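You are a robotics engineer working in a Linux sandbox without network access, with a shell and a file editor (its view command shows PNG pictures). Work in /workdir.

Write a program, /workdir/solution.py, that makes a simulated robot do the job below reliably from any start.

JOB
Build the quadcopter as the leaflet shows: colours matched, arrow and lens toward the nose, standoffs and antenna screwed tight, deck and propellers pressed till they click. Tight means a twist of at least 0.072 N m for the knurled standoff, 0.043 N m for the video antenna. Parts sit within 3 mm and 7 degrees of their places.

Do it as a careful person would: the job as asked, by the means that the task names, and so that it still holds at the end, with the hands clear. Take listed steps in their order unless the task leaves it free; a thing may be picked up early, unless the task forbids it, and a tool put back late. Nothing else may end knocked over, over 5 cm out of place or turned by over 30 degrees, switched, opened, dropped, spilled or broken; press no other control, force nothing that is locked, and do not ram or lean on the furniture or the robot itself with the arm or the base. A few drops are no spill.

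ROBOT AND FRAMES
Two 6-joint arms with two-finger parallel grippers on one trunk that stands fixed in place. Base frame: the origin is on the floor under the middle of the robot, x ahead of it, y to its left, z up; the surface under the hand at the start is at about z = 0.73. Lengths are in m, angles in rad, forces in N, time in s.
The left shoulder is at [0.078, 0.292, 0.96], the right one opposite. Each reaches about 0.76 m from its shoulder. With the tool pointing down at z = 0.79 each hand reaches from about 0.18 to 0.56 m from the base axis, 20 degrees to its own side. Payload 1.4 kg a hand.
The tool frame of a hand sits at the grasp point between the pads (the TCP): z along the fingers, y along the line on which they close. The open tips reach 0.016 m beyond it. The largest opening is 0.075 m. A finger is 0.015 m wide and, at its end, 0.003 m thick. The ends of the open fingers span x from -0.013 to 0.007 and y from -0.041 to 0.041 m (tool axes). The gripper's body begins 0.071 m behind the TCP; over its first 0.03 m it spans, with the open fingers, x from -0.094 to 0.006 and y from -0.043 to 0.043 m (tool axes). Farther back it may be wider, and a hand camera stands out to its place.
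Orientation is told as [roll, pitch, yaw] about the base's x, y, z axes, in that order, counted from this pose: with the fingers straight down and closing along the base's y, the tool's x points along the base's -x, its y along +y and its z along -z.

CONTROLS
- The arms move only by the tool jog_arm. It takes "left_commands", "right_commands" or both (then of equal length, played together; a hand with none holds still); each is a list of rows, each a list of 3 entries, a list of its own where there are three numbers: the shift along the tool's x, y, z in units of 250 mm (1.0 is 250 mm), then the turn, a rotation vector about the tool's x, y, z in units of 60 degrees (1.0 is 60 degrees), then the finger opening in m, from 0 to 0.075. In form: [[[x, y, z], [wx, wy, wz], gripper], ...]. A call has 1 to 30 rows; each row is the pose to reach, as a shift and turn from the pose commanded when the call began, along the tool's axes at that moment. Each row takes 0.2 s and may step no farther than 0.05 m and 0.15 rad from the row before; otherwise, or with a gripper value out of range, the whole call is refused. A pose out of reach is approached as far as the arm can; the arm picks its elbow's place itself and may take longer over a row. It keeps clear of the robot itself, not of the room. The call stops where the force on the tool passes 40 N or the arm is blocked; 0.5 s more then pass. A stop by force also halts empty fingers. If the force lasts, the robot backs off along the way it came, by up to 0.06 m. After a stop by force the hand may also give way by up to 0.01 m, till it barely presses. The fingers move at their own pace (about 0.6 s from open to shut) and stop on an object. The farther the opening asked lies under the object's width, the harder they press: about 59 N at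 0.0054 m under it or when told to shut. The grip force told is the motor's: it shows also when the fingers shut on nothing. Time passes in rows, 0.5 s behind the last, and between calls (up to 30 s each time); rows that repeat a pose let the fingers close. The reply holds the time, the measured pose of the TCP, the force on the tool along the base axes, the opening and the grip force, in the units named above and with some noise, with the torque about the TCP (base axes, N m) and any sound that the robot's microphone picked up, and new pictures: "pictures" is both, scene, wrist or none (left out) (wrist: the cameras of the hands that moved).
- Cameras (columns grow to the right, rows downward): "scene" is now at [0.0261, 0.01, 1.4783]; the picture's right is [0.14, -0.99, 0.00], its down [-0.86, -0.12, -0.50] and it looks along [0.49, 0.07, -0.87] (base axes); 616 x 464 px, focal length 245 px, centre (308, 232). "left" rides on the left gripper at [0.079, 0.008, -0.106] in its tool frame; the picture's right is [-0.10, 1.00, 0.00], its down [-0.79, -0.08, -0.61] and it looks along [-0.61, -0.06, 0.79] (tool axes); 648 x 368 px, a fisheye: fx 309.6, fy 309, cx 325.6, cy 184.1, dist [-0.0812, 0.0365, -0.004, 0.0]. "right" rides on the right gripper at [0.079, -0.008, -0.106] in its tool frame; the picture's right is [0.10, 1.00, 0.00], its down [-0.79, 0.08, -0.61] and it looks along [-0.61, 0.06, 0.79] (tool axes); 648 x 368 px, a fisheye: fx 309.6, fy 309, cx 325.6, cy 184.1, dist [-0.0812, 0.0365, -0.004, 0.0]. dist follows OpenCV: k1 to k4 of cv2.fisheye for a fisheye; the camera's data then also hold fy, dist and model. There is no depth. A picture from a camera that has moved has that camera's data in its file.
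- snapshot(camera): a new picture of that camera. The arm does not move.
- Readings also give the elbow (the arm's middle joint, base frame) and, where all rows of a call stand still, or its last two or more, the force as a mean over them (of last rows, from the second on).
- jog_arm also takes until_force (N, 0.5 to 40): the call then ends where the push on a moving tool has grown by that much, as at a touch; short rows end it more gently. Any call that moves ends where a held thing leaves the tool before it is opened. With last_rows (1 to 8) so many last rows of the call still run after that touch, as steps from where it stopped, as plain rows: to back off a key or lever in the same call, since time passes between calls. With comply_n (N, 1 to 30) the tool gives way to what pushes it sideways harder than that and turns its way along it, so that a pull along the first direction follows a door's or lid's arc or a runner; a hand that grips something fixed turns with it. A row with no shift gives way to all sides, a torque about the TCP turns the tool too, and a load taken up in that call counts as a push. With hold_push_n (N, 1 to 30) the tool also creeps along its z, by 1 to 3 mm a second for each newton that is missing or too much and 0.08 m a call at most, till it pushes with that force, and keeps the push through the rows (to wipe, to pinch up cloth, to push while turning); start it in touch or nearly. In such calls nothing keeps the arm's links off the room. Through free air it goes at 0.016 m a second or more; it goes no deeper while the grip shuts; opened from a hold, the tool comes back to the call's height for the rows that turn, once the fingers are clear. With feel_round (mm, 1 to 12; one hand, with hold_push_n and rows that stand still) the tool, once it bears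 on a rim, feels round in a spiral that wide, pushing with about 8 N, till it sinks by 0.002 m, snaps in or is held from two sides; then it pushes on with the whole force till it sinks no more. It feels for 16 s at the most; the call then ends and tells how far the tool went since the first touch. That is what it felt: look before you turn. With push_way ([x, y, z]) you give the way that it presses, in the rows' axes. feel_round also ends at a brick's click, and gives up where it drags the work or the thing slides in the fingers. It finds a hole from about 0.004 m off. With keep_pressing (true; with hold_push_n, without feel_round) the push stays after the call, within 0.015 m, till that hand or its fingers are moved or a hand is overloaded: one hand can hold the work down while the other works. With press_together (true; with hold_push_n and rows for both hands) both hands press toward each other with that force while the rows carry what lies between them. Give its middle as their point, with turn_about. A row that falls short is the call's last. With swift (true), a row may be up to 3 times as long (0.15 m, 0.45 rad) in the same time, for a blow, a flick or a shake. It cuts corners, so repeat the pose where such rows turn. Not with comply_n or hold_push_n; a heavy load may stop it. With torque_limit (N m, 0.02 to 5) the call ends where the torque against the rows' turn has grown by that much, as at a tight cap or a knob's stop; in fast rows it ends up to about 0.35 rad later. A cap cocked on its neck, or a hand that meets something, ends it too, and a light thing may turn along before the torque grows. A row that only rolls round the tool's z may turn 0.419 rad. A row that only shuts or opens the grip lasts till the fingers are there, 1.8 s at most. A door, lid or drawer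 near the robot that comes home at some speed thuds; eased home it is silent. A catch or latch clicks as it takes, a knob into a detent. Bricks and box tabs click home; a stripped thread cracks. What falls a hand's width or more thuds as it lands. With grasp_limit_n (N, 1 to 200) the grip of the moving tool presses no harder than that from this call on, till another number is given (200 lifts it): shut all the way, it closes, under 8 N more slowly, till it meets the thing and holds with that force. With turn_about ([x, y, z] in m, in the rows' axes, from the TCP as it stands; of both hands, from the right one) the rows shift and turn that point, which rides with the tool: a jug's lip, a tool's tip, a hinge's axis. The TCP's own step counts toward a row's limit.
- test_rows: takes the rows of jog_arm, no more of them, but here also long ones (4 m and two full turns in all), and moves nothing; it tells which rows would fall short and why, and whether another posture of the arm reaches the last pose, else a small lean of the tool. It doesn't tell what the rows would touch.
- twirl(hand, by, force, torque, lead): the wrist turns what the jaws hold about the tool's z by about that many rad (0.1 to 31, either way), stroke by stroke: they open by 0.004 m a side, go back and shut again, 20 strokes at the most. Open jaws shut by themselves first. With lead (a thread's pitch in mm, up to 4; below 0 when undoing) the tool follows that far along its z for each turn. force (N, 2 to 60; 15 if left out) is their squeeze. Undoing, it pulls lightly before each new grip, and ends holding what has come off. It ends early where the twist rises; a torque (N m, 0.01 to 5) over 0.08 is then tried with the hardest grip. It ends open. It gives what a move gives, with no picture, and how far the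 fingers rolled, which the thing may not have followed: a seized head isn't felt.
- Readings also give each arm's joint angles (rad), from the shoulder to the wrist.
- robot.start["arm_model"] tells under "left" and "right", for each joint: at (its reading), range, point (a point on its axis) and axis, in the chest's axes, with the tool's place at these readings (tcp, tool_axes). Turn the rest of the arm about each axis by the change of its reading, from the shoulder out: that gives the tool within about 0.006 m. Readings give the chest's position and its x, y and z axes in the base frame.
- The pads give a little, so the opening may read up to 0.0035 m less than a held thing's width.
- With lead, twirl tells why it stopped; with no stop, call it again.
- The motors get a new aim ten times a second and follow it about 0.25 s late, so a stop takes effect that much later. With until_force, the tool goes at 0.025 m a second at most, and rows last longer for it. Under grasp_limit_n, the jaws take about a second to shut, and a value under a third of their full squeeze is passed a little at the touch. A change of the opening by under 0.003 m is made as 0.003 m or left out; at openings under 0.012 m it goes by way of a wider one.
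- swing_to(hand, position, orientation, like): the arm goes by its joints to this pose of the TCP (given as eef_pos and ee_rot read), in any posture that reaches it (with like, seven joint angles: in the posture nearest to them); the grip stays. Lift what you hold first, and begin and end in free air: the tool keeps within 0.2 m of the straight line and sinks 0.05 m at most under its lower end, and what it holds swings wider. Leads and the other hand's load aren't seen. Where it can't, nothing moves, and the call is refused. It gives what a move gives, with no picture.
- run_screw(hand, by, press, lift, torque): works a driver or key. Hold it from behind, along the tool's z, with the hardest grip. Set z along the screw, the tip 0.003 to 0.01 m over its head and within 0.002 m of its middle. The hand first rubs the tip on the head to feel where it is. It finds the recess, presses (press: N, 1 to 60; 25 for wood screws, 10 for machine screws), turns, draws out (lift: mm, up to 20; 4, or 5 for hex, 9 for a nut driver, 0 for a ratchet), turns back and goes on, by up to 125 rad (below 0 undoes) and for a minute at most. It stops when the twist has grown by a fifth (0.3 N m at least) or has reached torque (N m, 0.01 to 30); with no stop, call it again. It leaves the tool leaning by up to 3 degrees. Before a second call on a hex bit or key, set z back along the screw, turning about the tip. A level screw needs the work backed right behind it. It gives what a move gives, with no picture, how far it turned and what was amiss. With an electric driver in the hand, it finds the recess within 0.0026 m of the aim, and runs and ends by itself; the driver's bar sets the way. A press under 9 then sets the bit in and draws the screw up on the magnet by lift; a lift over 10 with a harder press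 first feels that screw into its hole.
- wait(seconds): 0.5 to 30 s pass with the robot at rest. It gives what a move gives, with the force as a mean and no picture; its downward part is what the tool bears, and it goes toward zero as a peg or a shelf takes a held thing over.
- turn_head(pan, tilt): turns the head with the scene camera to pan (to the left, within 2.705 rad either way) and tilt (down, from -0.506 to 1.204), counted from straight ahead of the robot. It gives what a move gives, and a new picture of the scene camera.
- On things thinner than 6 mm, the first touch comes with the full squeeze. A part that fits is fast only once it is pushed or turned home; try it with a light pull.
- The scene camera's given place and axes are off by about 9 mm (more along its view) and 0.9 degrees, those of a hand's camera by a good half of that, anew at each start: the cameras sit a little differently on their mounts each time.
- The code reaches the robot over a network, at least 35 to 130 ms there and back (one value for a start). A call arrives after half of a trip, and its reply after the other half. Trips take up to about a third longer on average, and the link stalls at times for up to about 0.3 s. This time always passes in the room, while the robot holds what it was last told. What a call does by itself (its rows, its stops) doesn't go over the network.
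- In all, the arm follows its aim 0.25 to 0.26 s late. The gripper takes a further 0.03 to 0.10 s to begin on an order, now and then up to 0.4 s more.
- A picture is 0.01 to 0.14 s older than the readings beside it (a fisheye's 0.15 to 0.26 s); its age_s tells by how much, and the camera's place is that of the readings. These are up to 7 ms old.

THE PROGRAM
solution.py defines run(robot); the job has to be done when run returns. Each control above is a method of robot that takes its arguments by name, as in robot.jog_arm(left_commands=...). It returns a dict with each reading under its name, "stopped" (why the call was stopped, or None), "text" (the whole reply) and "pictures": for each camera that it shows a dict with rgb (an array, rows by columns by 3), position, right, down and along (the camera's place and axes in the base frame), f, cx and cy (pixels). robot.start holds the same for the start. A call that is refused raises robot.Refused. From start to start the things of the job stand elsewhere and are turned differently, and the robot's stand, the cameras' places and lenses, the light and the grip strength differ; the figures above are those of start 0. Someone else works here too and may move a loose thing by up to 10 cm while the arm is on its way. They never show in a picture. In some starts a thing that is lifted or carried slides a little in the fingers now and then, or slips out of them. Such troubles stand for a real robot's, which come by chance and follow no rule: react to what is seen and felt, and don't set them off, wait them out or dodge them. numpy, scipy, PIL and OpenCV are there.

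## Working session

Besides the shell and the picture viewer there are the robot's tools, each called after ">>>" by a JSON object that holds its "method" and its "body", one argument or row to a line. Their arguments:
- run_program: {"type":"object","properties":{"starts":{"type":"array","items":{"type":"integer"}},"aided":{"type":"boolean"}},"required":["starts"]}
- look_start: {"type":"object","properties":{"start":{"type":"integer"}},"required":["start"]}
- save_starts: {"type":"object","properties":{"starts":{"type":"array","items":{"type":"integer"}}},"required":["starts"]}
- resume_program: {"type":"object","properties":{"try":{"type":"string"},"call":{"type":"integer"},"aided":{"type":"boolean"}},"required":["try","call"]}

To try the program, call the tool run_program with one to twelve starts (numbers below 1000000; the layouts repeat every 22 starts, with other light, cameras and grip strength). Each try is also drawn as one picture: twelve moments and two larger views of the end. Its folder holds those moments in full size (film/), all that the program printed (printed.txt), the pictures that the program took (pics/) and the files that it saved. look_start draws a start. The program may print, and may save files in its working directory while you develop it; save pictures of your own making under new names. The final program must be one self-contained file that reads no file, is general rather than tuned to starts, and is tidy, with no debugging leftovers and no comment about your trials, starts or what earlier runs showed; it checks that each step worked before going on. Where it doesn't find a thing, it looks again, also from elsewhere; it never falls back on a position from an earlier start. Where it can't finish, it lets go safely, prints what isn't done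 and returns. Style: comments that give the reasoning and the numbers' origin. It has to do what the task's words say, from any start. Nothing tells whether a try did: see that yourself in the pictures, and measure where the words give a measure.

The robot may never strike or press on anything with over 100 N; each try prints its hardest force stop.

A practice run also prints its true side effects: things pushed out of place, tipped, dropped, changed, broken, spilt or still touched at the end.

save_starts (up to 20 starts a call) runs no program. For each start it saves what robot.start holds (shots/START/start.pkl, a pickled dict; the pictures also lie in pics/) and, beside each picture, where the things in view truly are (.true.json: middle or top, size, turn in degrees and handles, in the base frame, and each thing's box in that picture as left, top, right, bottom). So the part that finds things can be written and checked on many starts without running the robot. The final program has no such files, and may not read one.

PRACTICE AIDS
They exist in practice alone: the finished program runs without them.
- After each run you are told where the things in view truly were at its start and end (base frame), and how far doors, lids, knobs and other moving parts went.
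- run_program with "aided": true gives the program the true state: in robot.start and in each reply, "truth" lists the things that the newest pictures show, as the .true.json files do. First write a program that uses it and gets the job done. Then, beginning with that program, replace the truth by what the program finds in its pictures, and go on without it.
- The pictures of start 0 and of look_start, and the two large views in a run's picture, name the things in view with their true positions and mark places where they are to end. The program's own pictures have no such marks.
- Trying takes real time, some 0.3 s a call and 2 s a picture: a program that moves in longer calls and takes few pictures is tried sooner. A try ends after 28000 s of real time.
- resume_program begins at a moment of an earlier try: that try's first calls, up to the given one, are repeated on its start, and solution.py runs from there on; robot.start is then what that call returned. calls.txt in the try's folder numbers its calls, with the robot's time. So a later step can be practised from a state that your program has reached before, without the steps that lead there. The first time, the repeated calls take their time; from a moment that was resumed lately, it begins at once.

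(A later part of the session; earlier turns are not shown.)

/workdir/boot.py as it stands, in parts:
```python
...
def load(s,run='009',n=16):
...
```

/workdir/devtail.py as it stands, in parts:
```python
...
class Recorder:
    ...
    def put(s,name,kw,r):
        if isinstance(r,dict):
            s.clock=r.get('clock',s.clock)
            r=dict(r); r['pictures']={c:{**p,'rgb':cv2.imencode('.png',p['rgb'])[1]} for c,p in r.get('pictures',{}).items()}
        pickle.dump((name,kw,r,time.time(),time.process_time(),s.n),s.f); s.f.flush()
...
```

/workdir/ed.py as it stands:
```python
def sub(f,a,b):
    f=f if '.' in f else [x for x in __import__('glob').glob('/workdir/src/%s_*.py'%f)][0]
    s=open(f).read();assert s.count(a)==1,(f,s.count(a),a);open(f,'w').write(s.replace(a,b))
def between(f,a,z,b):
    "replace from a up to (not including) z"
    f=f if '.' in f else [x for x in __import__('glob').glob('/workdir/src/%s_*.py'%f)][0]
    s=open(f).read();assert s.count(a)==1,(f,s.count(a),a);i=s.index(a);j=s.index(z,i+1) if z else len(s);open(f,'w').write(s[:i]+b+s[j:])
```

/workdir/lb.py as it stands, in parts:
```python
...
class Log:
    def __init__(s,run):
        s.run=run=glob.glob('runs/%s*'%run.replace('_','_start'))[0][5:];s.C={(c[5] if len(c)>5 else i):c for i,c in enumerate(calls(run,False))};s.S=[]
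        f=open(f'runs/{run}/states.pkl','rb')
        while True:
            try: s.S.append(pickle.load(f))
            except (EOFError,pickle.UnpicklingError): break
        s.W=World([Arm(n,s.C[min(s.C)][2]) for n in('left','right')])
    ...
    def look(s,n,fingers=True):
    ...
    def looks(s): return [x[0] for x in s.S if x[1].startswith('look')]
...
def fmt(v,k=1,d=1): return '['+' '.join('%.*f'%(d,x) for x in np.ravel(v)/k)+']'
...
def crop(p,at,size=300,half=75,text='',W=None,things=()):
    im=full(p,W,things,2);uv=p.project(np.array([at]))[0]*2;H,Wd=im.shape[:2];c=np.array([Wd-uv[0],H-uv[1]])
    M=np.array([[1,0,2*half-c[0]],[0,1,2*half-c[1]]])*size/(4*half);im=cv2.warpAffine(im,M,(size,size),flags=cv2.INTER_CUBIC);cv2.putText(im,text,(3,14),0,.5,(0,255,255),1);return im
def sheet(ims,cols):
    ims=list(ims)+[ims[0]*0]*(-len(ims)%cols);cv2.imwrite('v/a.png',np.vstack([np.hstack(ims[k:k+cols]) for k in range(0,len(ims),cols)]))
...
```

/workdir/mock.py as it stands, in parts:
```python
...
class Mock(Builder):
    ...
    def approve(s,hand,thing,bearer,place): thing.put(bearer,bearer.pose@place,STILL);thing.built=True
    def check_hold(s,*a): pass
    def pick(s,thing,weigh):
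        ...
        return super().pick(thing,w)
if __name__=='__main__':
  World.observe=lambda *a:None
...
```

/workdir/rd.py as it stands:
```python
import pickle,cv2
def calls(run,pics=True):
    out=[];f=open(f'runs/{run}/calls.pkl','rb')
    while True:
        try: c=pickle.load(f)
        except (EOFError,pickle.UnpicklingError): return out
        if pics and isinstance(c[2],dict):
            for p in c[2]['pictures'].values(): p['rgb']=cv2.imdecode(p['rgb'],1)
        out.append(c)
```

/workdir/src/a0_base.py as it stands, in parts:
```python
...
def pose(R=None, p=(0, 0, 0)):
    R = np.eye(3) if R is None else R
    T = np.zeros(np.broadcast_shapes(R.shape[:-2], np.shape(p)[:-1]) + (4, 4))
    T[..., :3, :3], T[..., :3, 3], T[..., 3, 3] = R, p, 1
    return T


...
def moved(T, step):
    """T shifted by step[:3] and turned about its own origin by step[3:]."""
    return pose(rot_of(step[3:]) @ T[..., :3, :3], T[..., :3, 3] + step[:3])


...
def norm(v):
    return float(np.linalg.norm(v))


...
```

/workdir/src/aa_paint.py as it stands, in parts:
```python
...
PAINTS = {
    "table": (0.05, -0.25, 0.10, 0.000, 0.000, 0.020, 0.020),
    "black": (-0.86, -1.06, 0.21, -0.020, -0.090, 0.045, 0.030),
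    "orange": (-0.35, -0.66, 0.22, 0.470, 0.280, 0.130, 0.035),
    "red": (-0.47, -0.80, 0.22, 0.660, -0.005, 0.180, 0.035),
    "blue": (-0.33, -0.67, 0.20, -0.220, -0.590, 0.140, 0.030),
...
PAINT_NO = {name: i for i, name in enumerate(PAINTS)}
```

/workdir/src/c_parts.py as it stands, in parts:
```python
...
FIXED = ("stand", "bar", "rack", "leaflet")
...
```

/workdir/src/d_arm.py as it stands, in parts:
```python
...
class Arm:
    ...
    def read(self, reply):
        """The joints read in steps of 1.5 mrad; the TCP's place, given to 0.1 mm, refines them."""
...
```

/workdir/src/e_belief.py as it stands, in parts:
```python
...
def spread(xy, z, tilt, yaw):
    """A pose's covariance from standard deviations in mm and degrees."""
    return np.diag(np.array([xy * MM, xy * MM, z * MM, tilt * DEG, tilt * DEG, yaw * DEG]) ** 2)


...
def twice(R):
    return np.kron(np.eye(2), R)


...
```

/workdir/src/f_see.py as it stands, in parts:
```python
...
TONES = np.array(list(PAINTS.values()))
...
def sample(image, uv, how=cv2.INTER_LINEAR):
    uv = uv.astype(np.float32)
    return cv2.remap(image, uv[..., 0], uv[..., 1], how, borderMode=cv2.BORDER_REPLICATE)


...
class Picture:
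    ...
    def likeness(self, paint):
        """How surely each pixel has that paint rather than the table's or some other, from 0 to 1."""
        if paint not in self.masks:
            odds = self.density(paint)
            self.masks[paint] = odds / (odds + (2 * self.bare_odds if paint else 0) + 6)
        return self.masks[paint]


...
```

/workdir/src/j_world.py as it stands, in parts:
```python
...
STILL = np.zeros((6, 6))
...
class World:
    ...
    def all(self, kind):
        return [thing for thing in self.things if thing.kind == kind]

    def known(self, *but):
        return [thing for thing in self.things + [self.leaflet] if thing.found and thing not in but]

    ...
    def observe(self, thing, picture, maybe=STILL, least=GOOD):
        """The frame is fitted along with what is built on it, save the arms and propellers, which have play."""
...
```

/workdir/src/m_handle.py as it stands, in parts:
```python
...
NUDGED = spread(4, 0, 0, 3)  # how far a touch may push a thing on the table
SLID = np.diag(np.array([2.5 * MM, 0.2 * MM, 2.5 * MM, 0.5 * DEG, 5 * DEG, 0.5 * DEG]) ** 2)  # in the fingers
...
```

View /workdir/v/a.png

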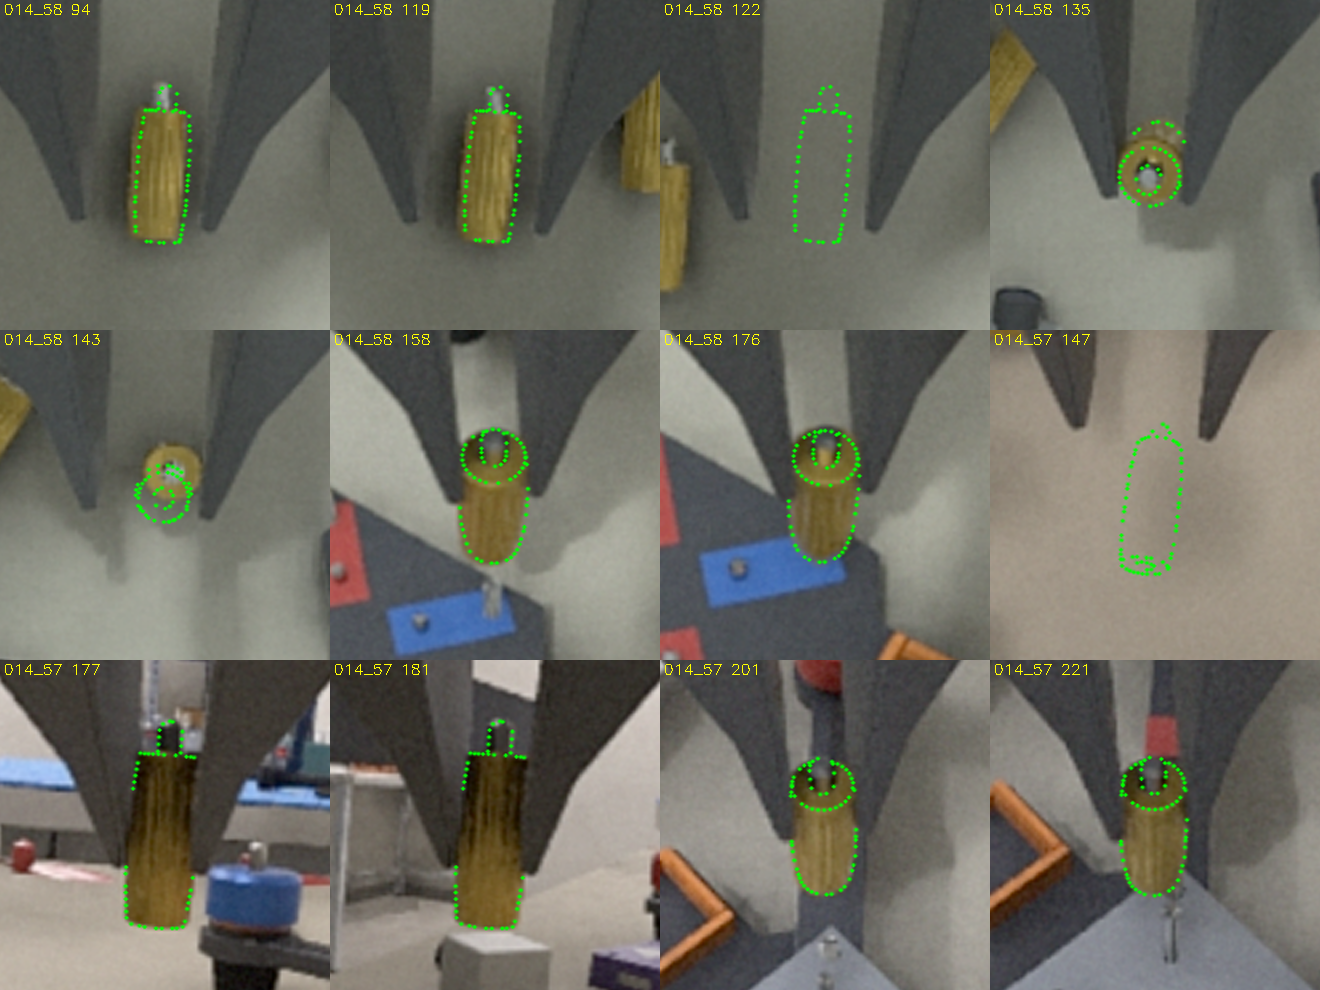

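```bash
cd /workdir; cat > t5.py <<'E'
exec(open('lb.py').read())
ims=[]
for run,ns in (('014_58',[94,119,122,135,143,158,176]),('014_57',[147,177,181,201,221])):
    L=Log(run)
    for n in ns:
        W,h,p=L.look(n);t=min([t for t in W.all('standoff') if t.found],key=lambda t:norm(t.middle-h.pose[:3,3]))
        f=W.observe(t,p,NUDGED,9);e=f.edges
        s=''
        for own in (True,False):
            for paint in np.unique(e.paint[3:][e.mine[3:]==own]):
                k,i=np.nonzero((e.paint[3:]==paint)&(e.mine[3:]==own));uv=(e.uv[i]+e.way[i]*e.steps[3+k,None])[None]
                s+=' %s%s n%d %.2f L%.2f h%s'%('*'*own,list(PAINTS)[paint],len(i),sample(p.likeness(paint),uv).mean(),sample(p.level,uv).mean(),fmt(sample(p.hue,uv).mean((0,1)),1,2))
        print(run,n,'sup %.2f paints %.2f'%(f.support,f.paints),s)
        if n in(94,119,177,135): ims+=[cv2.resize(np.dstack([(255*x).clip(0,255).astype(np.uint8)]*3)[::-1,::-1],None,fx=.7,fy=.7) for x in (p.likeness(PAINT_NO['brass']),p.likeness(0),p.colour[...,0]/2)]
sheet(ims,3)
E
./py t5.py
```

```text
014_58 94 sup 0.21 paints 0.69  *steel n10 0.48 L0.31 h[-0.00 -0.02] *brass n47 0.97 L-0.14 h[0.20 0.47] table n53 0.42 L-0.59 h[0.03 0.09]
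014_58 119 sup 0.19 paints 0.64  *steel n10 0.24 L0.12 h[0.00 0.00] *brass n45 0.97 L-0.05 h[0.20 0.46] table n51 0.40 L-0.56 h[0.03 0.10]
014_58 122 sup 0.02 paints 0.31  *steel n10 0.01 L0.02 h[0.01 0.03] *brass n47 0.00 L0.02 h[0.01 0.03] table n53 1.00 L0.00 h[0.01 0.03]
014_58 135 sup 0.73 paints 0.83  *steel n10 0.47 L-0.16 h[-0.01 -0.04] *brass n56 0.98 L-0.32 h[0.16 0.38] table n16 0.92 L-0.25 h[0.02 0.04] finger n16 0.78 L-0.83 h[0.01 0.02]
014_58 143 sup 0.40 paints 0.76  *steel n8 0.78 L0.32 h[-0.02 -0.07] *brass n55 0.99 L-0.09 h[0.18 0.44] table n43 0.42 L-0.46 h[0.04 0.10] finger n4 0.44 L-0.66 h[0.03 0.08]
014_58 158 sup 0.58 paints 0.68  *steel n19 0.35 L-0.68 h[0.07 0.17] *brass n69 0.73 L-0.69 h[0.18 0.39] table n33 0.88 L-0.19 h[0.01 0.02] finger n15 0.79 L-0.98 h[0.02 0.02]
014_58 176 sup 0.56 paints 0.73  *steel n19 0.40 L-0.60 h[0.07 0.17] *brass n70 0.82 L-0.67 h[0.15 0.36] table n17 0.82 L-0.29 h[0.02 0.05] black n9 0.89 L-0.85 h[-0.03 -0.12] blue n7 0.98 L-0.30 h[-0.23 -0.61] steel n1 0.00 L-0.23 h[-0.22 -0.61] finger n17 0.82 L-0.98 h[0.02 0.01]
014_57 147 sup 0.03 paints 0.31  *brass n62 0.00 L-0.04 h[0.00 0.01] *hole n11 0.00 L-0.03 h[0.01 0.00] table n54 1.00 L-0.01 h[0.00 0.00] finger n1 0.97 L-0.84 h[0.01 -0.01]
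014_57 177 sup 0.33 paints 0.53  *steel n14 0.59 L-1.13 h[-0.00 -0.08] *brass n38 0.37 L-1.35 h[0.17 0.31] table n38 0.61 L-0.35 h[-0.01 -0.05] finger n8 0.77 L-1.36 h[0.03 0.02]
014_57 181 sup 0.47 paints 0.59  *steel n14 0.71 L-0.98 h[0.00 -0.03] *brass n46 0.58 L-1.12 h[0.18 0.35] table n39 0.32 L-0.21 h[-0.02 -0.08] finger n15 0.87 L-1.09 h[0.01 -0.01]
014_57 201 sup 0.62 paints 0.76  *steel n14 0.40 L-0.81 h[0.06 0.10] *brass n67 0.82 L-0.69 h[0.16 0.37] table n16 0.83 L-0.25 h[0.01 0.01] black n20 0.89 L-0.83 h[0.00 -0.05] finger n13 0.90 L-0.96 h[0.00 -0.01]
014_57 221 sup 0.61 paints 0.77  *steel n14 0.60 L-0.70 h[0.03 0.01] *brass n69 0.83 L-0.71 h[0.15 0.38] table n9 0.80 L-0.27 h[0.02 0.01] black n16 0.73 L-0.86 h[0.04 -0.04] red n3 0.62 L-0.37 h[0.32 -0.02] steel n1 0.98 L-0.06 h[-0.04 -0.12] grey n7 0.71 L-0.19 h[-0.03 -0.09] finger n13 0.95 L-0.92 h[0.00 -0.04]
```

View /workdir/v/a.png

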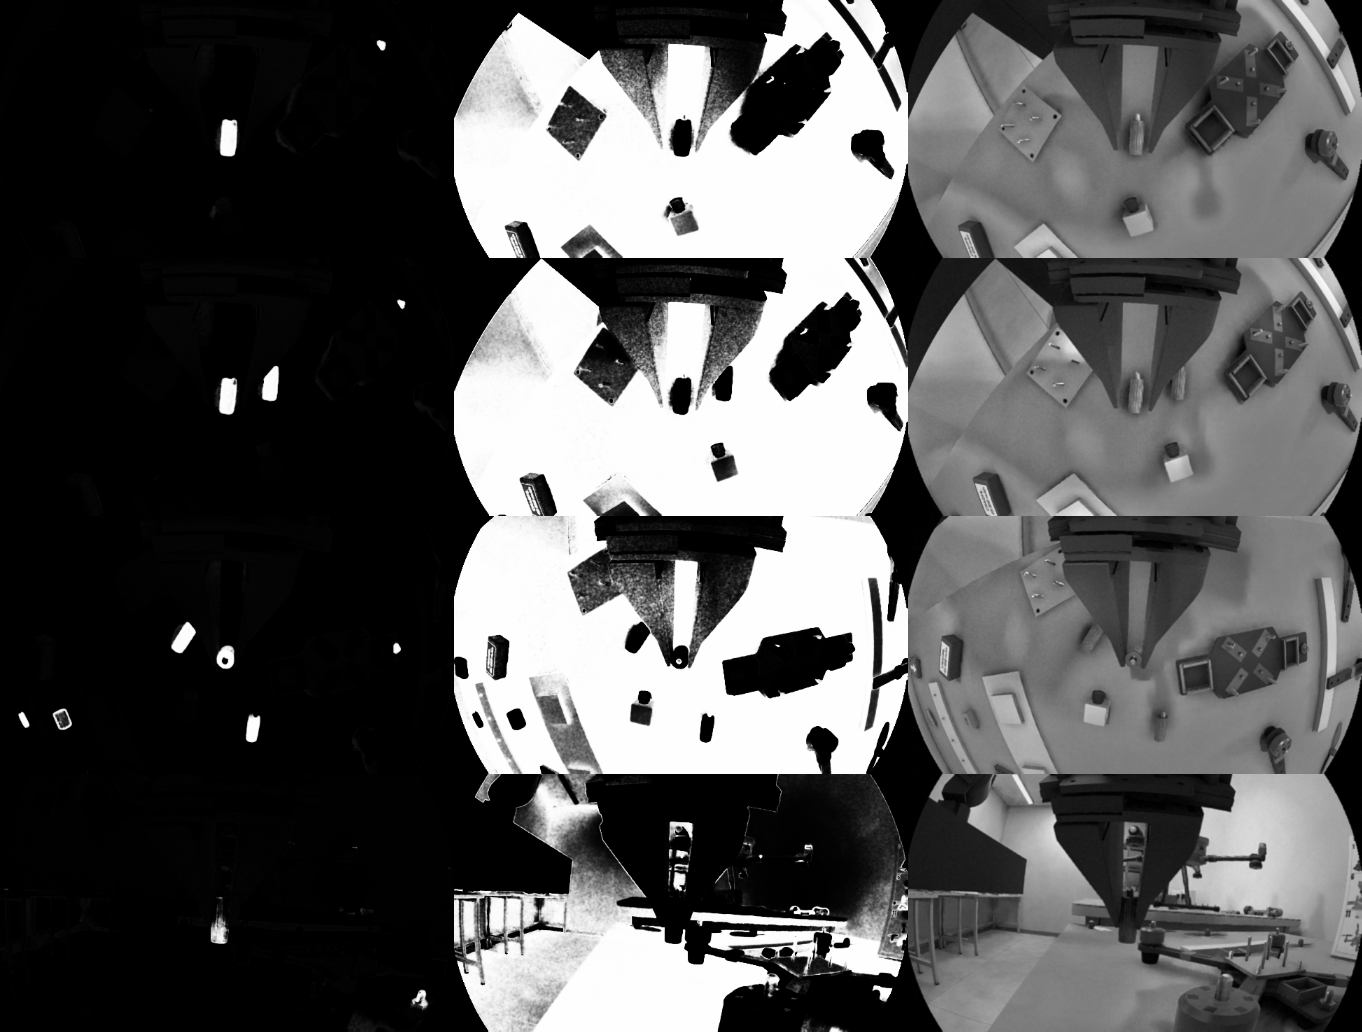

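```bash
cd /workdir; cat t2.py dev.py | head -60; ls runs; cat > reg.py <<'E'
# regression of close fits on logged looks: caches (state, picture, thing) and prints quality by kind
exec(open('lb.py').read())
import os
def cases(run):
    L=Log(run)
    for n in L.looks():
        try: W,h,p=L.look(n)
        except Exception: continue
        if h.pose[2,3]>.87: continue
        ts=[h.held] if h.held else []
        c=[t for t in W.known(h.held) if t.kind not in FIXED and not t.built and norm((t.middle-h.pose[:3,3])[:2])<.06+.3*t.shape.radius]
        ts+=sorted(c,key=lambda t:norm(t.middle-h.pose[:3,3]))[:1]
        for t in ts: yield n,W,h,p,t
if __name__=='__main__':
    exec(sys.argv[2]) if len(sys.argv)>2 else 0
    out=[];rng=np.random.default_rng(0)
    for run in sys.argv[3:] or ['012_44','012_45','012_46','012_47','012_48','012_49','014_44','014_57','014_58']:
        if not glob.glob('runs/%s*'%run.replace('_','_start')): continue
        for n,W,h,p,t in cases(run):
            R=twice(h.pose[:3,:3]);f=W.observe(t,p,R@SLID@R.T if t is h.held else NUDGED,9)
            bad=0
            if t is not h.held:
                a=rng.uniform(0,6.3);t.local=moved(t.local,np.r_[.04*np.cos(a),.04*np.sin(a),0,0,0,1.0]);bad=W.observe(t,p,NUDGED,9).quality
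            out.append((run,n,t.kind,t is h.held,f.quality,f.support,f.paints,bad,f.pose))
    pickle.dump(out,open('v/reg_%s.pkl'%sys.argv[1],'wb'))
    for k in sorted({(o[2].split()[-1],o[3]) for o in out}):
        q=np.array([o[4:8] for o in out if (o[2].split()[-1],o[3])==k]);print(k,len(q),fmt(np.sort(q[:,0])[:5],1,2),'med %.2f'%np.median(q[:,0]),'false',fmt(np.sort(q[:,3])[-3:],1,2))
E
time ./py reg.py old
```

```text
exec(open('boot.py').read())
for s in map(int,sys.argv[1:]):
    W,pics=load(s);t=time.time();W.take_stock(pics);print(s,round(time.time()-t),"near %.3f y %.3f leaf %.3f|"%(W.table[0]-.352,W.table[1],W.leaflet.pose[0,3]),compare(W,s),flush=True)
    pickle.dump(state(W),open(f'v/w{s}.pkl','wb'))
import glob,json,time,pickle,sys
SRC=sorted(glob.glob('/workdir/src/*.py'))
for _f in SRC: exec(compile(open(_f).read(),_f,'exec'))
from rd import calls
np.set_printoptions(precision=2,suppress=True,linewidth=190)
SC=np.repeat([MM,DEG],3)
NAMES={'quadcopter frame':'frame','red motor arm':'red arm','blue motor arm':'blue arm','arm clamp plate':'clamp plate','green power board':'power board','radio receiver':'receiver','small flight battery':'battery','knurled standoff':'standoff'}
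def truth(s):
    seen={}
    for c in ('scene','left','right'):
        for t in json.load(open(f'shots/{s%22}/pics/000_{c}.true.json'))['things']: seen[(t['name'],tuple(t['centre']))]=t
    out=[]
    for t in seen.values():
        k=NAMES.get(t['name'],t['name']);R=rot_z(t['yaw']*DEG)
        if k.endswith(' arm'): R=R@rot_y(-t['tilt']*DEG)
        if k=='standoff': R=None
        if R is not None: out.append((k,pose(R,t['centre'])@pose(None,-SHAPES[k].middle),t['tilt'] not in(0,8)))
    return out
def mont(ims,cols,name='v/a.png',size=None):
    if size: ims=[cv2.resize(np.ascontiguousarray(i),(size,size),interpolation=cv2.INTER_AREA) for i in ims]
    ims=list(ims)
    while len(ims)%cols: ims.append(np.zeros_like(ims[0]))
    cv2.imwrite(name,np.vstack([np.hstack(ims[k:k+cols]) for k in range(0,len(ims),cols)]))
def overlay(pic,uv,text='',sc=4,size=260,half=None):
    c=((uv.min(0)+uv.max(0))/2).astype(int);h=min(290,half or int((uv.max(0)-uv.min(0)).max()/2+10))
    im=np.pad(pic.rgb[:,:,::-1],((300,300),(300,300),(0,0)))[c[1]-h+300:c[1]+h+300,c[0]-h+300:c[0]+h+300];sc=size*2/(2*h)
    im=cv2.resize((255*(im/255.)**.7).astype(np.uint8),(size*2,size*2),interpolation=cv2.INTER_CUBIC)
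    for p in (uv-c+h+.5)*sc-.5: cv2.circle(im,(int(round(p[0]*16)),int(round(p[1]*16))),26,(0,255,0),-1,cv2.LINE_AA,4)
    im=np.ascontiguousarray(cv2.resize(im,(size,size),interpolation=cv2.INTER_AREA)[::-1,::-1]);cv2.putText(im,text,(3,14),0,.45,(0,255,255),1);return im
002_start1
003_start0
004_start7
005_start12
005_start34
005_start56
006_start7
007_start0
007_start1
007_start10
007_start11
007_start2
007_start3
007_start4
007_start5
007_start6
007_start7
007_start8
007_start9
008_start1
008_start11
008_start5
009_start44
009_start45
009_start46
009_start47
009_start48
009_start49
009_start57
009_start58
009_start59
009_start60
009_start61
009_start62
010_start44
010_start57
010_start58
010_start62
011_start1
012_start44
012_start45
012_start46
012_start49
012_start57
012_start58
012_start60
012_start61
013_start44
013_start57
014_start44
014_start57
014_start58
('antenna', False) 49 [0.43 0.45 0.45 0.46 0.47] med 0.65 false [0.23 0.27 0.28]
('antenna', True) 14 [0.53 0.53 0.54 0.54 0.54] med 0.57 false [0.00 0.00 0.00]
('arm', False) 48 [0.51 0.52 0.52 0.54 0.56] med 0.71 false [0.20 0.21 0.22]
('arm', True) 29 [0.45 0.56 0.61 0.61 0.61] med 0.72 false [0.00 0.00 0.00]
('battery', False) 2 [0.79 0.81] med 0.80 false [0.20 0.20]
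('battery', True) 1 [0.83] med 0.83 false [0.00]
('board', False) 4 [0.78 0.78 0.79 0.85] med 0.79 false [0.13 0.14 0.17]
('board', True) 1 [0.77] med 0.77 false [0.00]
('camera', False) 7 [0.62 0.79 0.83 0.84 0.88] med 0.84 false [0.21 0.21 0.23]
('camera', True) 4 [0.54 0.54 0.77 0.79] med 0.66 false [0.00 0.00 0.00]
('controller', False) 8 [0.74 0.76 0.79 0.80 0.81] med 0.80 false [0.13 0.17 0.18]
('controller', True) 4 [0.59 0.63 0.72 0.73] med 0.67 false [0.00 0.00 0.00]
('deck', False) 2 [0.64 0.74] med 0.69 false [0.12 0.18]
('deck', True) 3 [0.66 0.66 0.67] med 0.66 false [0.00 0.00 0.00]
('frame', False) 76 [0.42 0.42 0.56 0.58 0.59] med 0.74 false [0.17 0.18 0.19]
('frame', True) 7 [0.72 0.73 0.75 0.75 0.77] med 0.75 false [0.00 0.00 0.00]
('plate', False) 10 [0.08 0.62 0.78 0.80 0.82] med 0.83 false [0.27 0.29 0.30]
('plate', True) 7 [0.59 0.69 0.70 0.74 0.74] med 0.74 false [0.00 0.00 0.00]
('propeller', False) 8 [0.18 0.22 0.39 0.43 0.46] med 0.44 false [0.15 0.15 0.18]
('propeller', True) 7 [0.24 0.56 0.62 0.65 0.66] med 0.65 false [0.00 0.00 0.00]
('receiver', False) 7 [0.28 0.39 0.51 0.68 0.71] med 0.68 false [0.09 0.09 0.09]
('receiver', True) 7 [0.45 0.49 0.50 0.56 0.64] med 0.56 false [0.00 0.00 0.00]
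('standoff', False) 61 [0.09 0.09 0.35 0.38 0.48] med 0.58 false [0.27 0.30 0.31]
('standoff', True) 13 [0.33 0.53 0.62 0.63 0.63] med 0.66 false [0.00 0.00 0.00]
real	1m40.286s
user	1m38.077s
sys	0m1.874s
```

```bash
cd /workdir; sed -i "s/\['012_44','012_45','012_46','012_47','012_48','012_49','014_44','014_57','014_58'\]/['012_44','012_45','012_46','012_49','012_57','012_58','012_60','012_61','014_44','014_57','014_58']/" reg.py
cat > t5.py <<'E'
exec(open('lb.py').read())
O=pickle.load(open('v/reg_old.pkl','rb'));ims=[];Ls={}
sel=[o for o in O if o[4]<.52 and o[2]!='standoff' and not (o[2]=='antenna' and o[0].startswith('014') and len([1 for x in O if x[2]=='antenna' and x[4]<o[4]])>2)]
for o in sel:
    L=Ls.setdefault(o[0],None) or Log(o[0]);Ls[o[0]]=L;W,h,p=L.look(o[1]);t=h.held if o[3] else min(W.all(o[2]),key=lambda t:norm(t.pose[:3,3]-o[8][:3,3]))
    t.put(None,o[8],STILL);ims.append(crop(p,t.middle,330,int(np.clip(t.shape.radius*2000,60,140)),'%s %d q%.2f s%.2f p%.2f'%(o[0],o[1],*o[4:7]),W,[t]))
sheet(ims[:20],5);print(len(ims))
E
./py t5.py
```

```text
23
```

View /workdir/v/a.png

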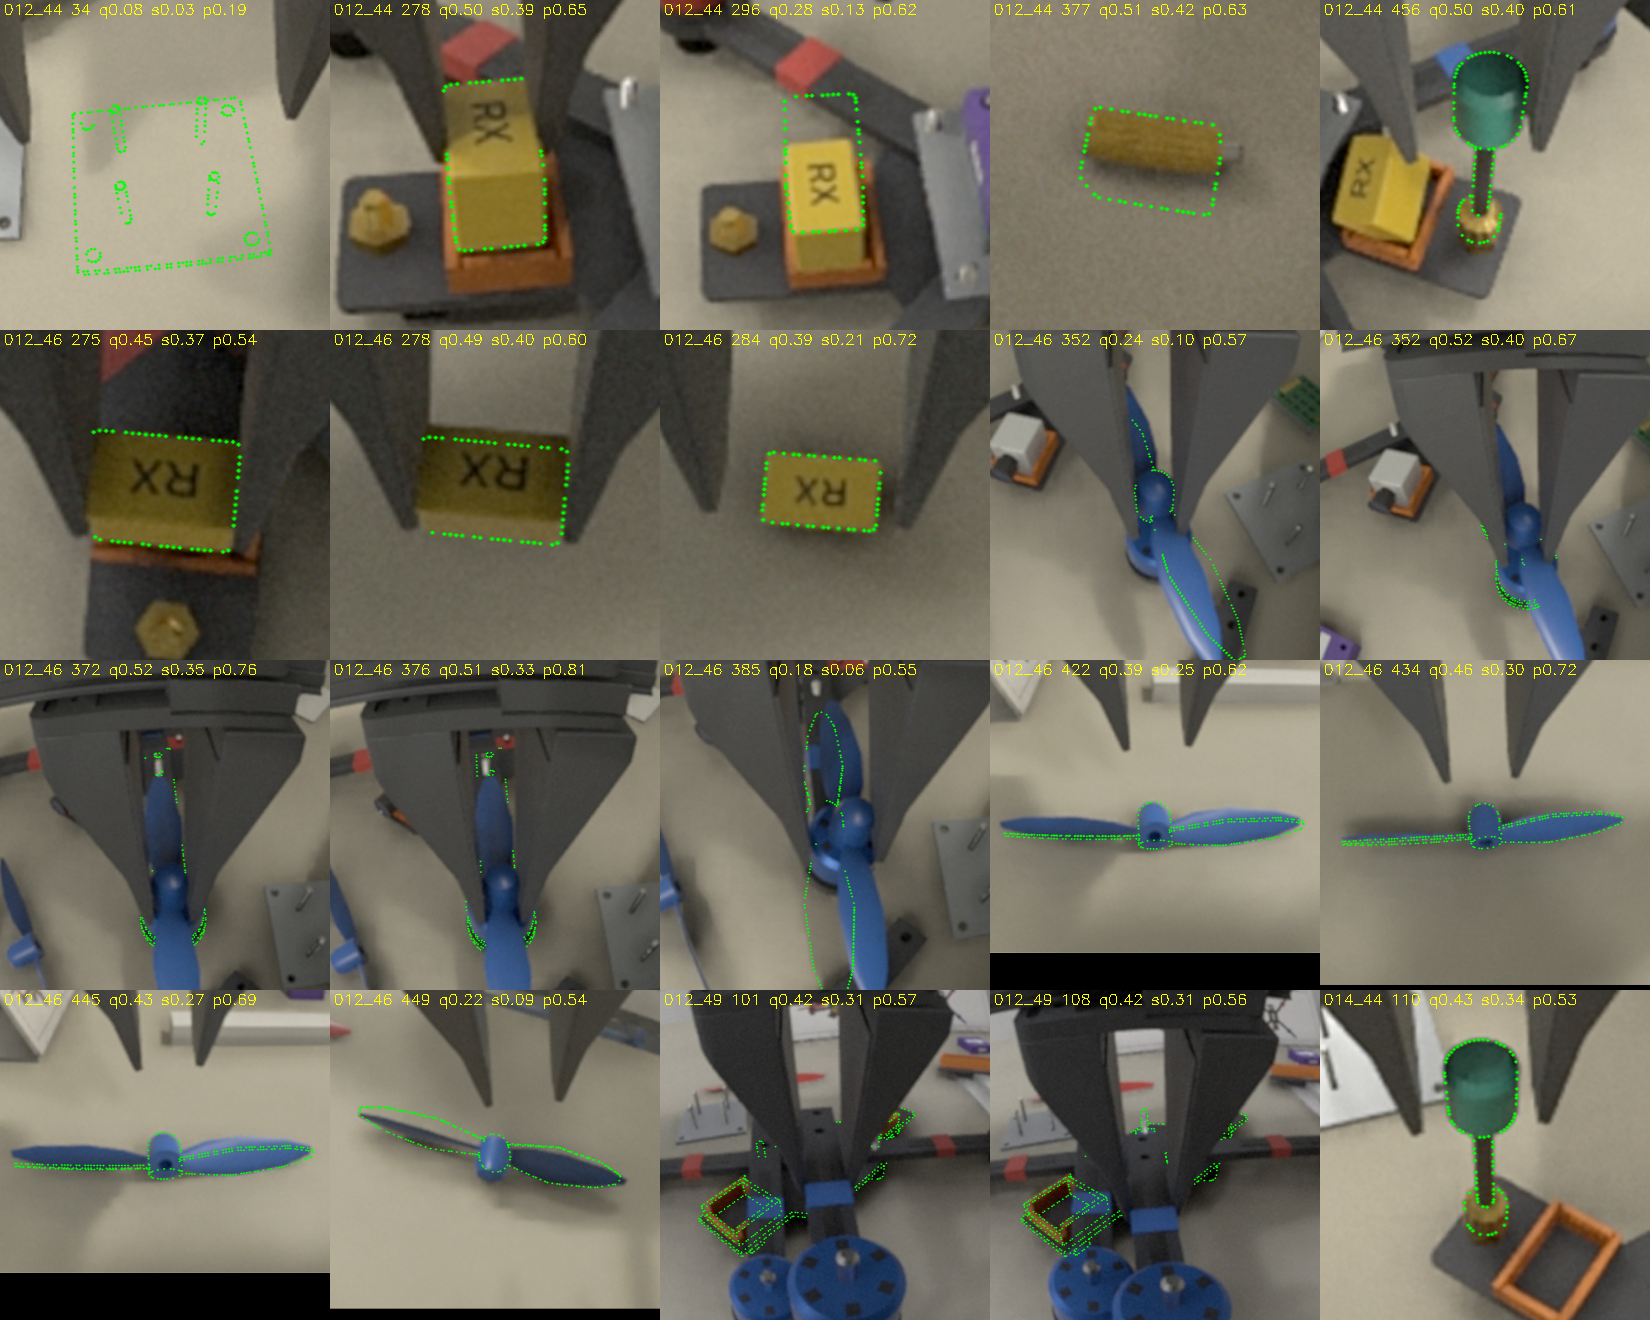

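```bash
cd /workdir; cat > t5.py <<'E'
exec(open('reg.py').read().split("if __name__")[0])
def mk(lv,sdt,sdo):
    def tone(paint, normal):
        top, side, sd, a, b, along, across = TONES[paint].T
        level = np.exp(np.where(paint == 0, lv, side + (top - side) * np.clip(normal[:, 2], 0, 1)))
        sd=np.where(paint==0,sdt,np.hypot(sd,sdo))
        return np.c_[level - 0.05, a * (level + 0.2), b * (level + 0.2)], np.c_[sd * level, along * (level + 0.2), along * (level + 0.2)]
    return tone
SET=[(.05,.1,0),(-.1,.2,0),(-.15,.3,0),(-.15,.3,.2),(-.25,.35,.15)]
out=[];rng=np.random.default_rng(0)
for run in sys.argv[2:]:
    for n,W,h,p,t in cases(run):
        R=twice(h.pose[:3,:3]);row=[];a=rng.uniform(0,6.3);L0=t.local
        for s in SET:
            tone=mk(*s);t.local=L0;f=W.observe(t,p,R@SLID@R.T if t is h.held else NUDGED,9);bad=0
            if t is not h.held: t.local=moved(t.local,np.r_[.012*np.cos(a),.012*np.sin(a),0,0,0,.7]);bad=W.observe(t,p,STILL,9).quality
            row.append((f.quality,bad))
        t.local=L0;out.append((run,n,t.kind,t is h.held,np.array(row)))
pickle.dump(out,open('v/scan%s.pkl'%sys.argv[1],'wb'))
E
(./py t5.py 0 012_44 012_45 012_46 012_49 012_57 & ./py t5.py 1 012_58 012_60 012_61 014_44 014_57 014_58; wait)
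cat > e1.py <<'E'
import pickle,numpy as np
np.set_printoptions(precision=2,suppress=True,linewidth=190)
O=pickle.load(open('v/scan0.pkl','rb'))+pickle.load(open('v/scan1.pkl','rb'))
for k in sorted({(o[2].split()[-1],o[3]) for o in O}):
    q=np.array([o[4] for o in O if (o[2].split()[-1],o[3])==k]);g=q[q[:,:,0].max(1)>.36]
    print(k,len(q),'min',g[:,:,0].min(0),'med',np.median(g[:,:,0],0),'false',np.percentile(q[:,:,1],90,0))
E
./py e1.py
```

```text
('antenna', False) 49 min [0.43 0.42 0.41 0.43 0.4 ] med [0.65 0.64 0.64 0.67 0.65] false [0.26 0.27 0.28 0.28 0.27]
('antenna', True) 14 min [0.52 0.52 0.5  0.51 0.48] med [0.57 0.57 0.58 0.61 0.6 ] false [0. 0. 0. 0. 0.]
('arm', False) 71 min [0.51 0.54 0.54 0.57 0.55] med [0.72 0.74 0.75 0.76 0.77] false [0.18 0.19 0.2  0.2  0.2 ]
('arm', True) 47 min [0.45 0.45 0.44 0.44 0.43] med [0.75 0.75 0.75 0.76 0.76] false [0. 0. 0. 0. 0.]
('battery', False) 6 min [0.79 0.79 0.8  0.81 0.81] med [0.9  0.92 0.92 0.92 0.93] false [0.32 0.34 0.35 0.35 0.36]
('battery', True) 3 min [0.63 0.63 0.62 0.64 0.63] med [0.83 0.83 0.81 0.81 0.8 ] false [0. 0. 0. 0. 0.]
('board', False) 4 min [0.78 0.79 0.79 0.81 0.8 ] med [0.79 0.79 0.8  0.81 0.81] false [0.25 0.26 0.26 0.26 0.26]
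('board', True) 1 min [0.76 0.76 0.76 0.79 0.78] med [0.76 0.76 0.76 0.79 0.78] false [0. 0. 0. 0. 0.]
('camera', False) 7 min [0.62 0.63 0.63 0.64 0.63] med [0.84 0.88 0.88 0.89 0.88] false [0.31 0.33 0.33 0.34 0.34]
('camera', True) 4 min [0.54 0.54 0.54 0.56 0.55] med [0.66 0.66 0.67 0.71 0.7 ] false [0. 0. 0. 0. 0.]
('controller', False) 9 min [0.68 0.73 0.75 0.76 0.76] med [0.8  0.81 0.82 0.83 0.82] false [0.24 0.24 0.25 0.26 0.25]
('controller', True) 4 min [0.59 0.58 0.58 0.6  0.59] med [0.67 0.67 0.67 0.69 0.68] false [0. 0. 0. 0. 0.]
('deck', False) 6 min [0.39 0.39 0.39 0.42 0.41] med [0.68 0.7  0.7  0.73 0.72] false [0.22 0.23 0.23 0.24 0.24]
('deck', True) 9 min [0.49 0.5  0.51 0.52 0.53] med [0.58 0.58 0.58 0.62 0.6 ] false [0. 0. 0. 0. 0.]
('frame', False) 103 min [0.42 0.44 0.45 0.46 0.46] med [0.73 0.74 0.74 0.76 0.76] false [0.18 0.19 0.19 0.2  0.2 ]
('frame', True) 9 min [0.72 0.72 0.72 0.73 0.73] med [0.76 0.76 0.77 0.78 0.77] false [0. 0. 0. 0. 0.]
('plate', False) 15 min [0.62 0.73 0.75 0.71 0.76] med [0.8  0.84 0.85 0.85 0.84] false [0.31 0.32 0.33 0.34 0.33]
('plate', True) 8 min [0.59 0.61 0.62 0.65 0.64] med [0.72 0.73 0.73 0.75 0.75] false [0. 0. 0. 0. 0.]
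('propeller', False) 8 min [0.39 0.41 0.42 0.43 0.42] med [0.5  0.58 0.61 0.61 0.61] false [0.21 0.23 0.23 0.24 0.24]
('propeller', True) 7 min [0.56 0.54 0.55 0.54 0.53] med [0.65 0.69 0.7  0.71 0.71] false [0. 0. 0. 0. 0.]
('receiver', False) 7 min [0.39 0.51 0.52 0.53 0.52] med [0.69 0.85 0.88 0.88 0.88] false [0.24 0.29 0.31 0.32 0.32]
('receiver', True) 7 min [0.45 0.45 0.46 0.49 0.47] med [0.56 0.57 0.57 0.64 0.62] false [0. 0. 0. 0. 0.]
('standoff', False) 66 min [0.34 0.48 0.48 0.5  0.5 ] med [0.58 0.61 0.62 0.66 0.64] false [0.29 0.29 0.29 0.29 0.3 ]
('standoff', True) 15 min [0.53 0.54 0.56 0.58 0.57] med [0.65 0.64 0.65 0.66 0.66] false [0. 0. 0. 0. 0.]
```

```bash
cd /workdir; cp -r src src_bak4; cat > e1.py <<'E'
from ed import *
between('f','def tone(paint, normal)','def clearness','''def tone(paint, normal):
    """The colour expected of a face at an edge, and its spread. Things shade the table beside them, and the hand shades them."""
    top, side, sd, a, b, along, across = TONES[paint].T
    level = np.exp(np.where(paint == 0, -0.15, side + (top - side) * np.clip(normal[:, 2], 0, 1)))
    sd = np.where(paint == 0, 0.3, np.hypot(sd, 0.2))
    return np.c_[level - 0.05, a * (level + 0.2), b * (level + 0.2)], np.c_[sd * level, along * (level + 0.2), along * (level + 0.2)]


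''')
E
./py e1.py; (./py t2.py 44 45 46 47 48 49 > v/o1 & ./py t2.py 57 58 59 60 61 62 > v/o2; wait); cat v/o1 v/o2; ./py - <<'E'
exec(open('lb.py').read())
L=Log('014_57');print(L.C[165][2]['text'][:900]);print(L.C[165][1])
E
```

```text
44 23 near 0.239 y 0.078 leaf 0.710| 
45 18 near 0.158 y -0.021 leaf 0.596| decd 0.61
46 19 near 0.155 y -0.027 leaf 0.544| flight controller MISSING, powb 0.65
47 17 near 0.236 y 0.021 leaf 0.716| recr 0.60 OFF 411/-24
48 20 near 0.287 y 0.072 leaf 0.740| 
49 18 near 0.188 y -0.027 leaf 0.627| 
57 24 near 0.233 y 0.069 leaf 0.684| 
58 17 near 0.248 y 0.027 leaf 0.687| 
59 15 near 0.236 y -0.075 leaf 0.704| power board MISSING
60 18 near 0.188 y 0.027 leaf 0.650| 
61 19 near 0.194 y 0.081 leaf 0.674| 
62 21 near 0.242 y -0.021 leaf 0.676| 
clock: 285.3
left_eef_pos: [0.304, 0.4335, 0.9827]
left_ee_rot: [0.004, -0.091, 0.502]
left_ft_force: [-0.1, -1.9, 0.3]
left_mean force: [-0.54, -0.59, -0.29]
left_wrist_torque: [0.05, 0.03, 0.02]
left_finger_gap: 0.0626
left_finger_force: 0.1
left_joint angles: [-0.499, 0.106, 0.0, 1.691, 1.255, 1.574, 0.003]
left_elbow: [0.1023, 0.3231, 1.223]
right_eef_pos: [0.311, -0.0884, 0.7508]
right_ee_rot: [0.045, 0.058, -1.277]
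right_ft_force: [-0.3, -0.1, 0.1]
right_mean force: [-1.01, -1.0, 7.11]
right_wrist_torque: [-0.02, -0.04, 0.01]
right_finger_gap: 0.0207
right_finger_force: 0.0
right_joint angles: [0.548, 0.51, 0.0, 2.232, 0.342, 1.525, 1.829]
right_elbow: [0.187, -0.2223, 1.1899]
right joints allow a turn about the tool's z of: [0.175, -4.014]
chest position: [-0.0, 0.0001, 0.9602]
chest axes: [[1.0, 0.0, 0.0], [0.0, 1.0, 0.0], [0.0, 0.0, 1.0]]
head pan, tilt: [2.601, -0.398]
stops so
{'right_commands': [[[0.0, 0.0, 0.0], [0.0, 0.0, 0.0], 0.0172]]}
```

```bash
cd /workdir; sed -i 's/    def check_hold(s,\*a): pass/    def check_hold(s,*a): pass\n    def press(s,*a): pass/' mock.py; (./py mock.py 44 45 46 47 48 49 > v/o1 & ./py mock.py 57 58 59 60 61 62 > v/o2; wait); cat v/o1 v/o2
```

```text
44 cpu 81 robot 819 404 82 frame:l1/6> l0/2 site [0.4  0.09] -140 | arm:l0/3 | arm:l53/17> r15/3 | arm:l0/3 | arm:l30/4 | plate:l0/3 | stand:r15/21> l45/13> l0/3 | stand:r8/20> l37/14> l0/3 | stand:r7/20> l37/14> r0/3 | stand:r38/25> l45/13> l0/3 | board:r15/5 | contr:r23/9> r15/3 | recei:r15/2 | camer:l37/9> l8/2 | anten:r15/9> l0/3 | deck:l15/2 | batte:l15/2 | prope:l7/3 | prope:l7/3 | prope:l7/3 | prope:l38/7
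45 cpu 85 robot 857 431 98 frame:r0/2 site [ 0.37 -0.06] 0 | arm:r13/8 | arm:l0/3 | arm:l8/3 | arm:l15/10> l23/3 | plate:l0/inf TROUBLE no grip fits the clamp plate | stand:r22/25> l0/19> l37/12> l0/3 | stand:r0/21> l37/12> l0/2 | stand:r15/24> r37/16> l0/3 | stand:r8/22> l45/13> l0/3 | board:r8/30> l0/30> l0/30> l0/30> l0/30> TROUBLE no grip takes the power board to its place | contr:r8/30> l0/30> l0/30> l0/30> l0/30> TROUBLE no grip takes the flight controller to its place | recei:r15/2 | camer:l0/inf TROUBLE no grip fits the nose camera | anten:r1/3 | deck:r7/2 | batte:r8/2 | prope:l8/3 | prope:l7/3 | prope:l15/6 | prope:l30/14> l30/5
46 cpu 69 robot 722 361 74 frame:l8/6> r14/7> r0/2 site [0.37 0.05] -90 | arm:l23/7 | arm:l15/3 | arm:l22/4 | arm:r22/10> l8/3 | plate:r14/3 | stand:r7/23> l37/12> r0/3 | stand:r0/20> l37/12> r0/3 | stand:r15/22> r37/13> l0/3 | stand:r30/24> l37/12> r0/3 | board:l1/inf TROUBLE no grip fits the power board | contr:r0/3 | recei:r22/4 | camer:r15/2 | anten:r1/3 | deck:r30/6 | batte:r7/2 | prope:l38/8 | prope:l15/5 | prope:l7/3 | prope:l7/4
47 cpu 63 robot 629 317 66 frame:r3/7> r0/2 site [ 0.37 -0.05] -0 | arm:l0/3 | arm:l8/3 | arm:l32/14> l0/3 | arm:l23/3 | plate:r0/3 | stand:r45/18> l0/2 | stand:r22/27> r37/13> l0/3 | stand:l90/inf TROUBLE no grip fits the standoff | stand:l90/inf TROUBLE no grip fits the standoff | board:r37/12> r15/4 | contr:l15/8> l8/3 | recei:r8/2 | camer:r30/8> r0/2 | anten:r29/10> r0/3 | deck:r3/2 | batte:r15/2 | prope:l15/4 | prope:l7/4 | prope:l7/3 | prope:l30/6
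48 cpu 57 robot 559 274 53 frame:r30/7> l0/2 site [0.44 0.16] 160 | arm:l33/8 | arm:l0/3 | arm:l43/10 | arm:l38/5 | plate:l15/10 HIT(5, [0.41, 0.14, 0.74]) | stand:r45/15> l0/3 | stand:r0/19> r37/12> l0/3 | stand:l90/inf TROUBLE no grip fits the standoff | stand:l90/inf TROUBLE no grip fits the standoff | board:l0/3 | contr:r1/7> l15/2 | recei:l15/2 | camer:r15/2 | anten:r23/9> l0/3 | deck:r30/3 | batte:l0/inf TROUBLE no grip fits the battery | prope:l7/4 | prope:l15/4 | prope:l7/3 | prope:l0/inf TROUBLE no grip fits the blue propeller
49 cpu 83 robot 704 365 76 frame:l0/6> r0/2 site [ 0.37 -0.03] -180 | arm:l0/3 | arm:l8/3 | arm:r18/6 | arm:l7/3 | plate:l0/3 | stand:r7/20> r37/12> l0/3 | stand:r0/20> r37/12> l0/3 | stand:r0/20> r37/12> l0/3 | stand:r7/20> r37/12> r0/2 | board:r15/12> r7/4 | contr:r7/3 | recei:r15/2 | camer:r37/4 | anten:r31/10> r0/3 | deck:r7/2 | batte:r8/2 | prope:r8/4 | prope:l30/5 | prope:l15/4 | prope:l30/5
57 cpu 76 robot 703 359 73 frame:l0/2 site [0.43 0.17] -10 | arm:l15/3 | arm:l0/3 | arm:l15/3 | arm:l3/6 | plate:l3/3 | stand:r0/20> r37/12> l0/3 | stand:r0/20> r37/12> l0/3 | stand:r0/20> r37/12> l0/3 | stand:r22/20> r37/12> l0/2 | board:l8/5 | contr:l8/3 | recei:l7/2 | camer:l1/2 | anten:r15/9> l0/3 | deck:l30/3 | batte:r30/7> l8/2 | prope:l7/3 | prope:l7/4 | prope:l45/9 | prope:l15/4
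58 cpu 67 robot 756 365 73 frame:r30/9> l15/2 site [0.41 0.11] -180 | arm:l0/3 | arm:r38/5 | arm:l15/4 | arm:l8/3 | plate:l0/3 | stand:r0/19> l37/12> l0/2 | stand:r8/21> l37/12> l0/2 | stand:r45/14> l0/3 | stand:r30/28> r37/13> l0/3 | board:r30/6 | contr:r30/10> l15/3 | recei:r30/4 | camer:r15/2 | anten:r15/9> l0/3 | deck:r29/3 | batte:r22/3 | prope:l30/5 | prope:l8/3 | prope:l30/5 | prope:l7/3
59 cpu 75 robot 709 364 73 frame:r8/6> r15/3 site [0.38 0.01] 180 | arm:l0/3 | arm:r0/3 | arm:l8/3 | arm:l30/10> l0/3 | plate:r1/3 | stand:r0/21> l37/13> r0/3 | stand:r0/20> r37/13> l0/3 | stand:r0/20> r37/12> l0/3 | stand:r37/13> l0/3 | board:r8/4 | contr:r15/3 | recei:r38/5 | camer:r0/2 | anten:r38/11> l0/3 | deck:r0/2 | batte:r8/2 | prope:l8/3 | prope:l8/3 | prope:l7/4 | prope:l23/4
60 cpu 83 robot 686 402 95 frame:l0/5> l0/2 site [0.37 0.02] -0 | arm:l1/3 | arm:l15/3 | arm:l23/4 | arm:l15/3 | plate:r30/12 | stand:r22/22> l45/13> l0/3 | stand:r0/21> r0/21> r0/21> r0/21> r0/21> TROUBLE no grip takes the standoff to its place | stand:r0/21> r0/21> r0/21> r0/21> r0/21> TROUBLE no grip takes the standoff to its place | stand:r0/21> r0/21> r0/21> r0/21> r0/21> TROUBLE no grip takes the standoff to its place | board:l8/3 | contr:r3/3 | recei:r8/2 | camer:l0/inf TROUBLE no grip fits the nose camera | anten:r15/9> r0/3 | deck:r15/2 | batte:l15/2 | prope:l7/3 | prope:l45/12> l7/3 | prope:l23/5 | prope:l7/3
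61 cpu 63 robot 677 339 68 frame:l8/6> r15/5> site [0.39 0.07] -102 | arm:l15/3 | arm:l8/3 | arm:l0/3 | arm:l7/3 | plate:l0/inf TROUBLE no grip fits the clamp plate | stand:r0/22> r45/20> l0/3 | stand:r45/15> l0/3 | stand:r30/27> r37/13> l0/3 | stand:r37/21> l0/3 | board:r15/9> r23/4 | contr:r23/3 | recei:r38/6 | camer:r23/3 | anten:r8/9> l0/3 | deck:l29/3 | batte:r53/7 | prope:l37/6 | prope:l8/3 | prope:l8/3 | prope:l7/4
62 cpu 72 robot 641 325 65 frame:r0/5> l30/5 site [ 0.39 -0.06] 20 | arm:l0/3 | arm:l23/4 | arm:l15/3 | arm:l37/11> r8/3 | plate:r3/3 | stand:r15/21> l37/13> l0/2 | stand:r15/21> l37/13> l0/3 | stand:r45/15> l0/3 | stand:l90/inf TROUBLE no grip fits the standoff | board:r7/4 | contr:r7/3 | recei:r0/2 | camer:r8/2 | anten:r31/10> r0/3 | deck:r0/2 | batte:r30/3 | prope:l7/3 | prope:l22/4 | prope:l38/8 | prope:l30/6
```

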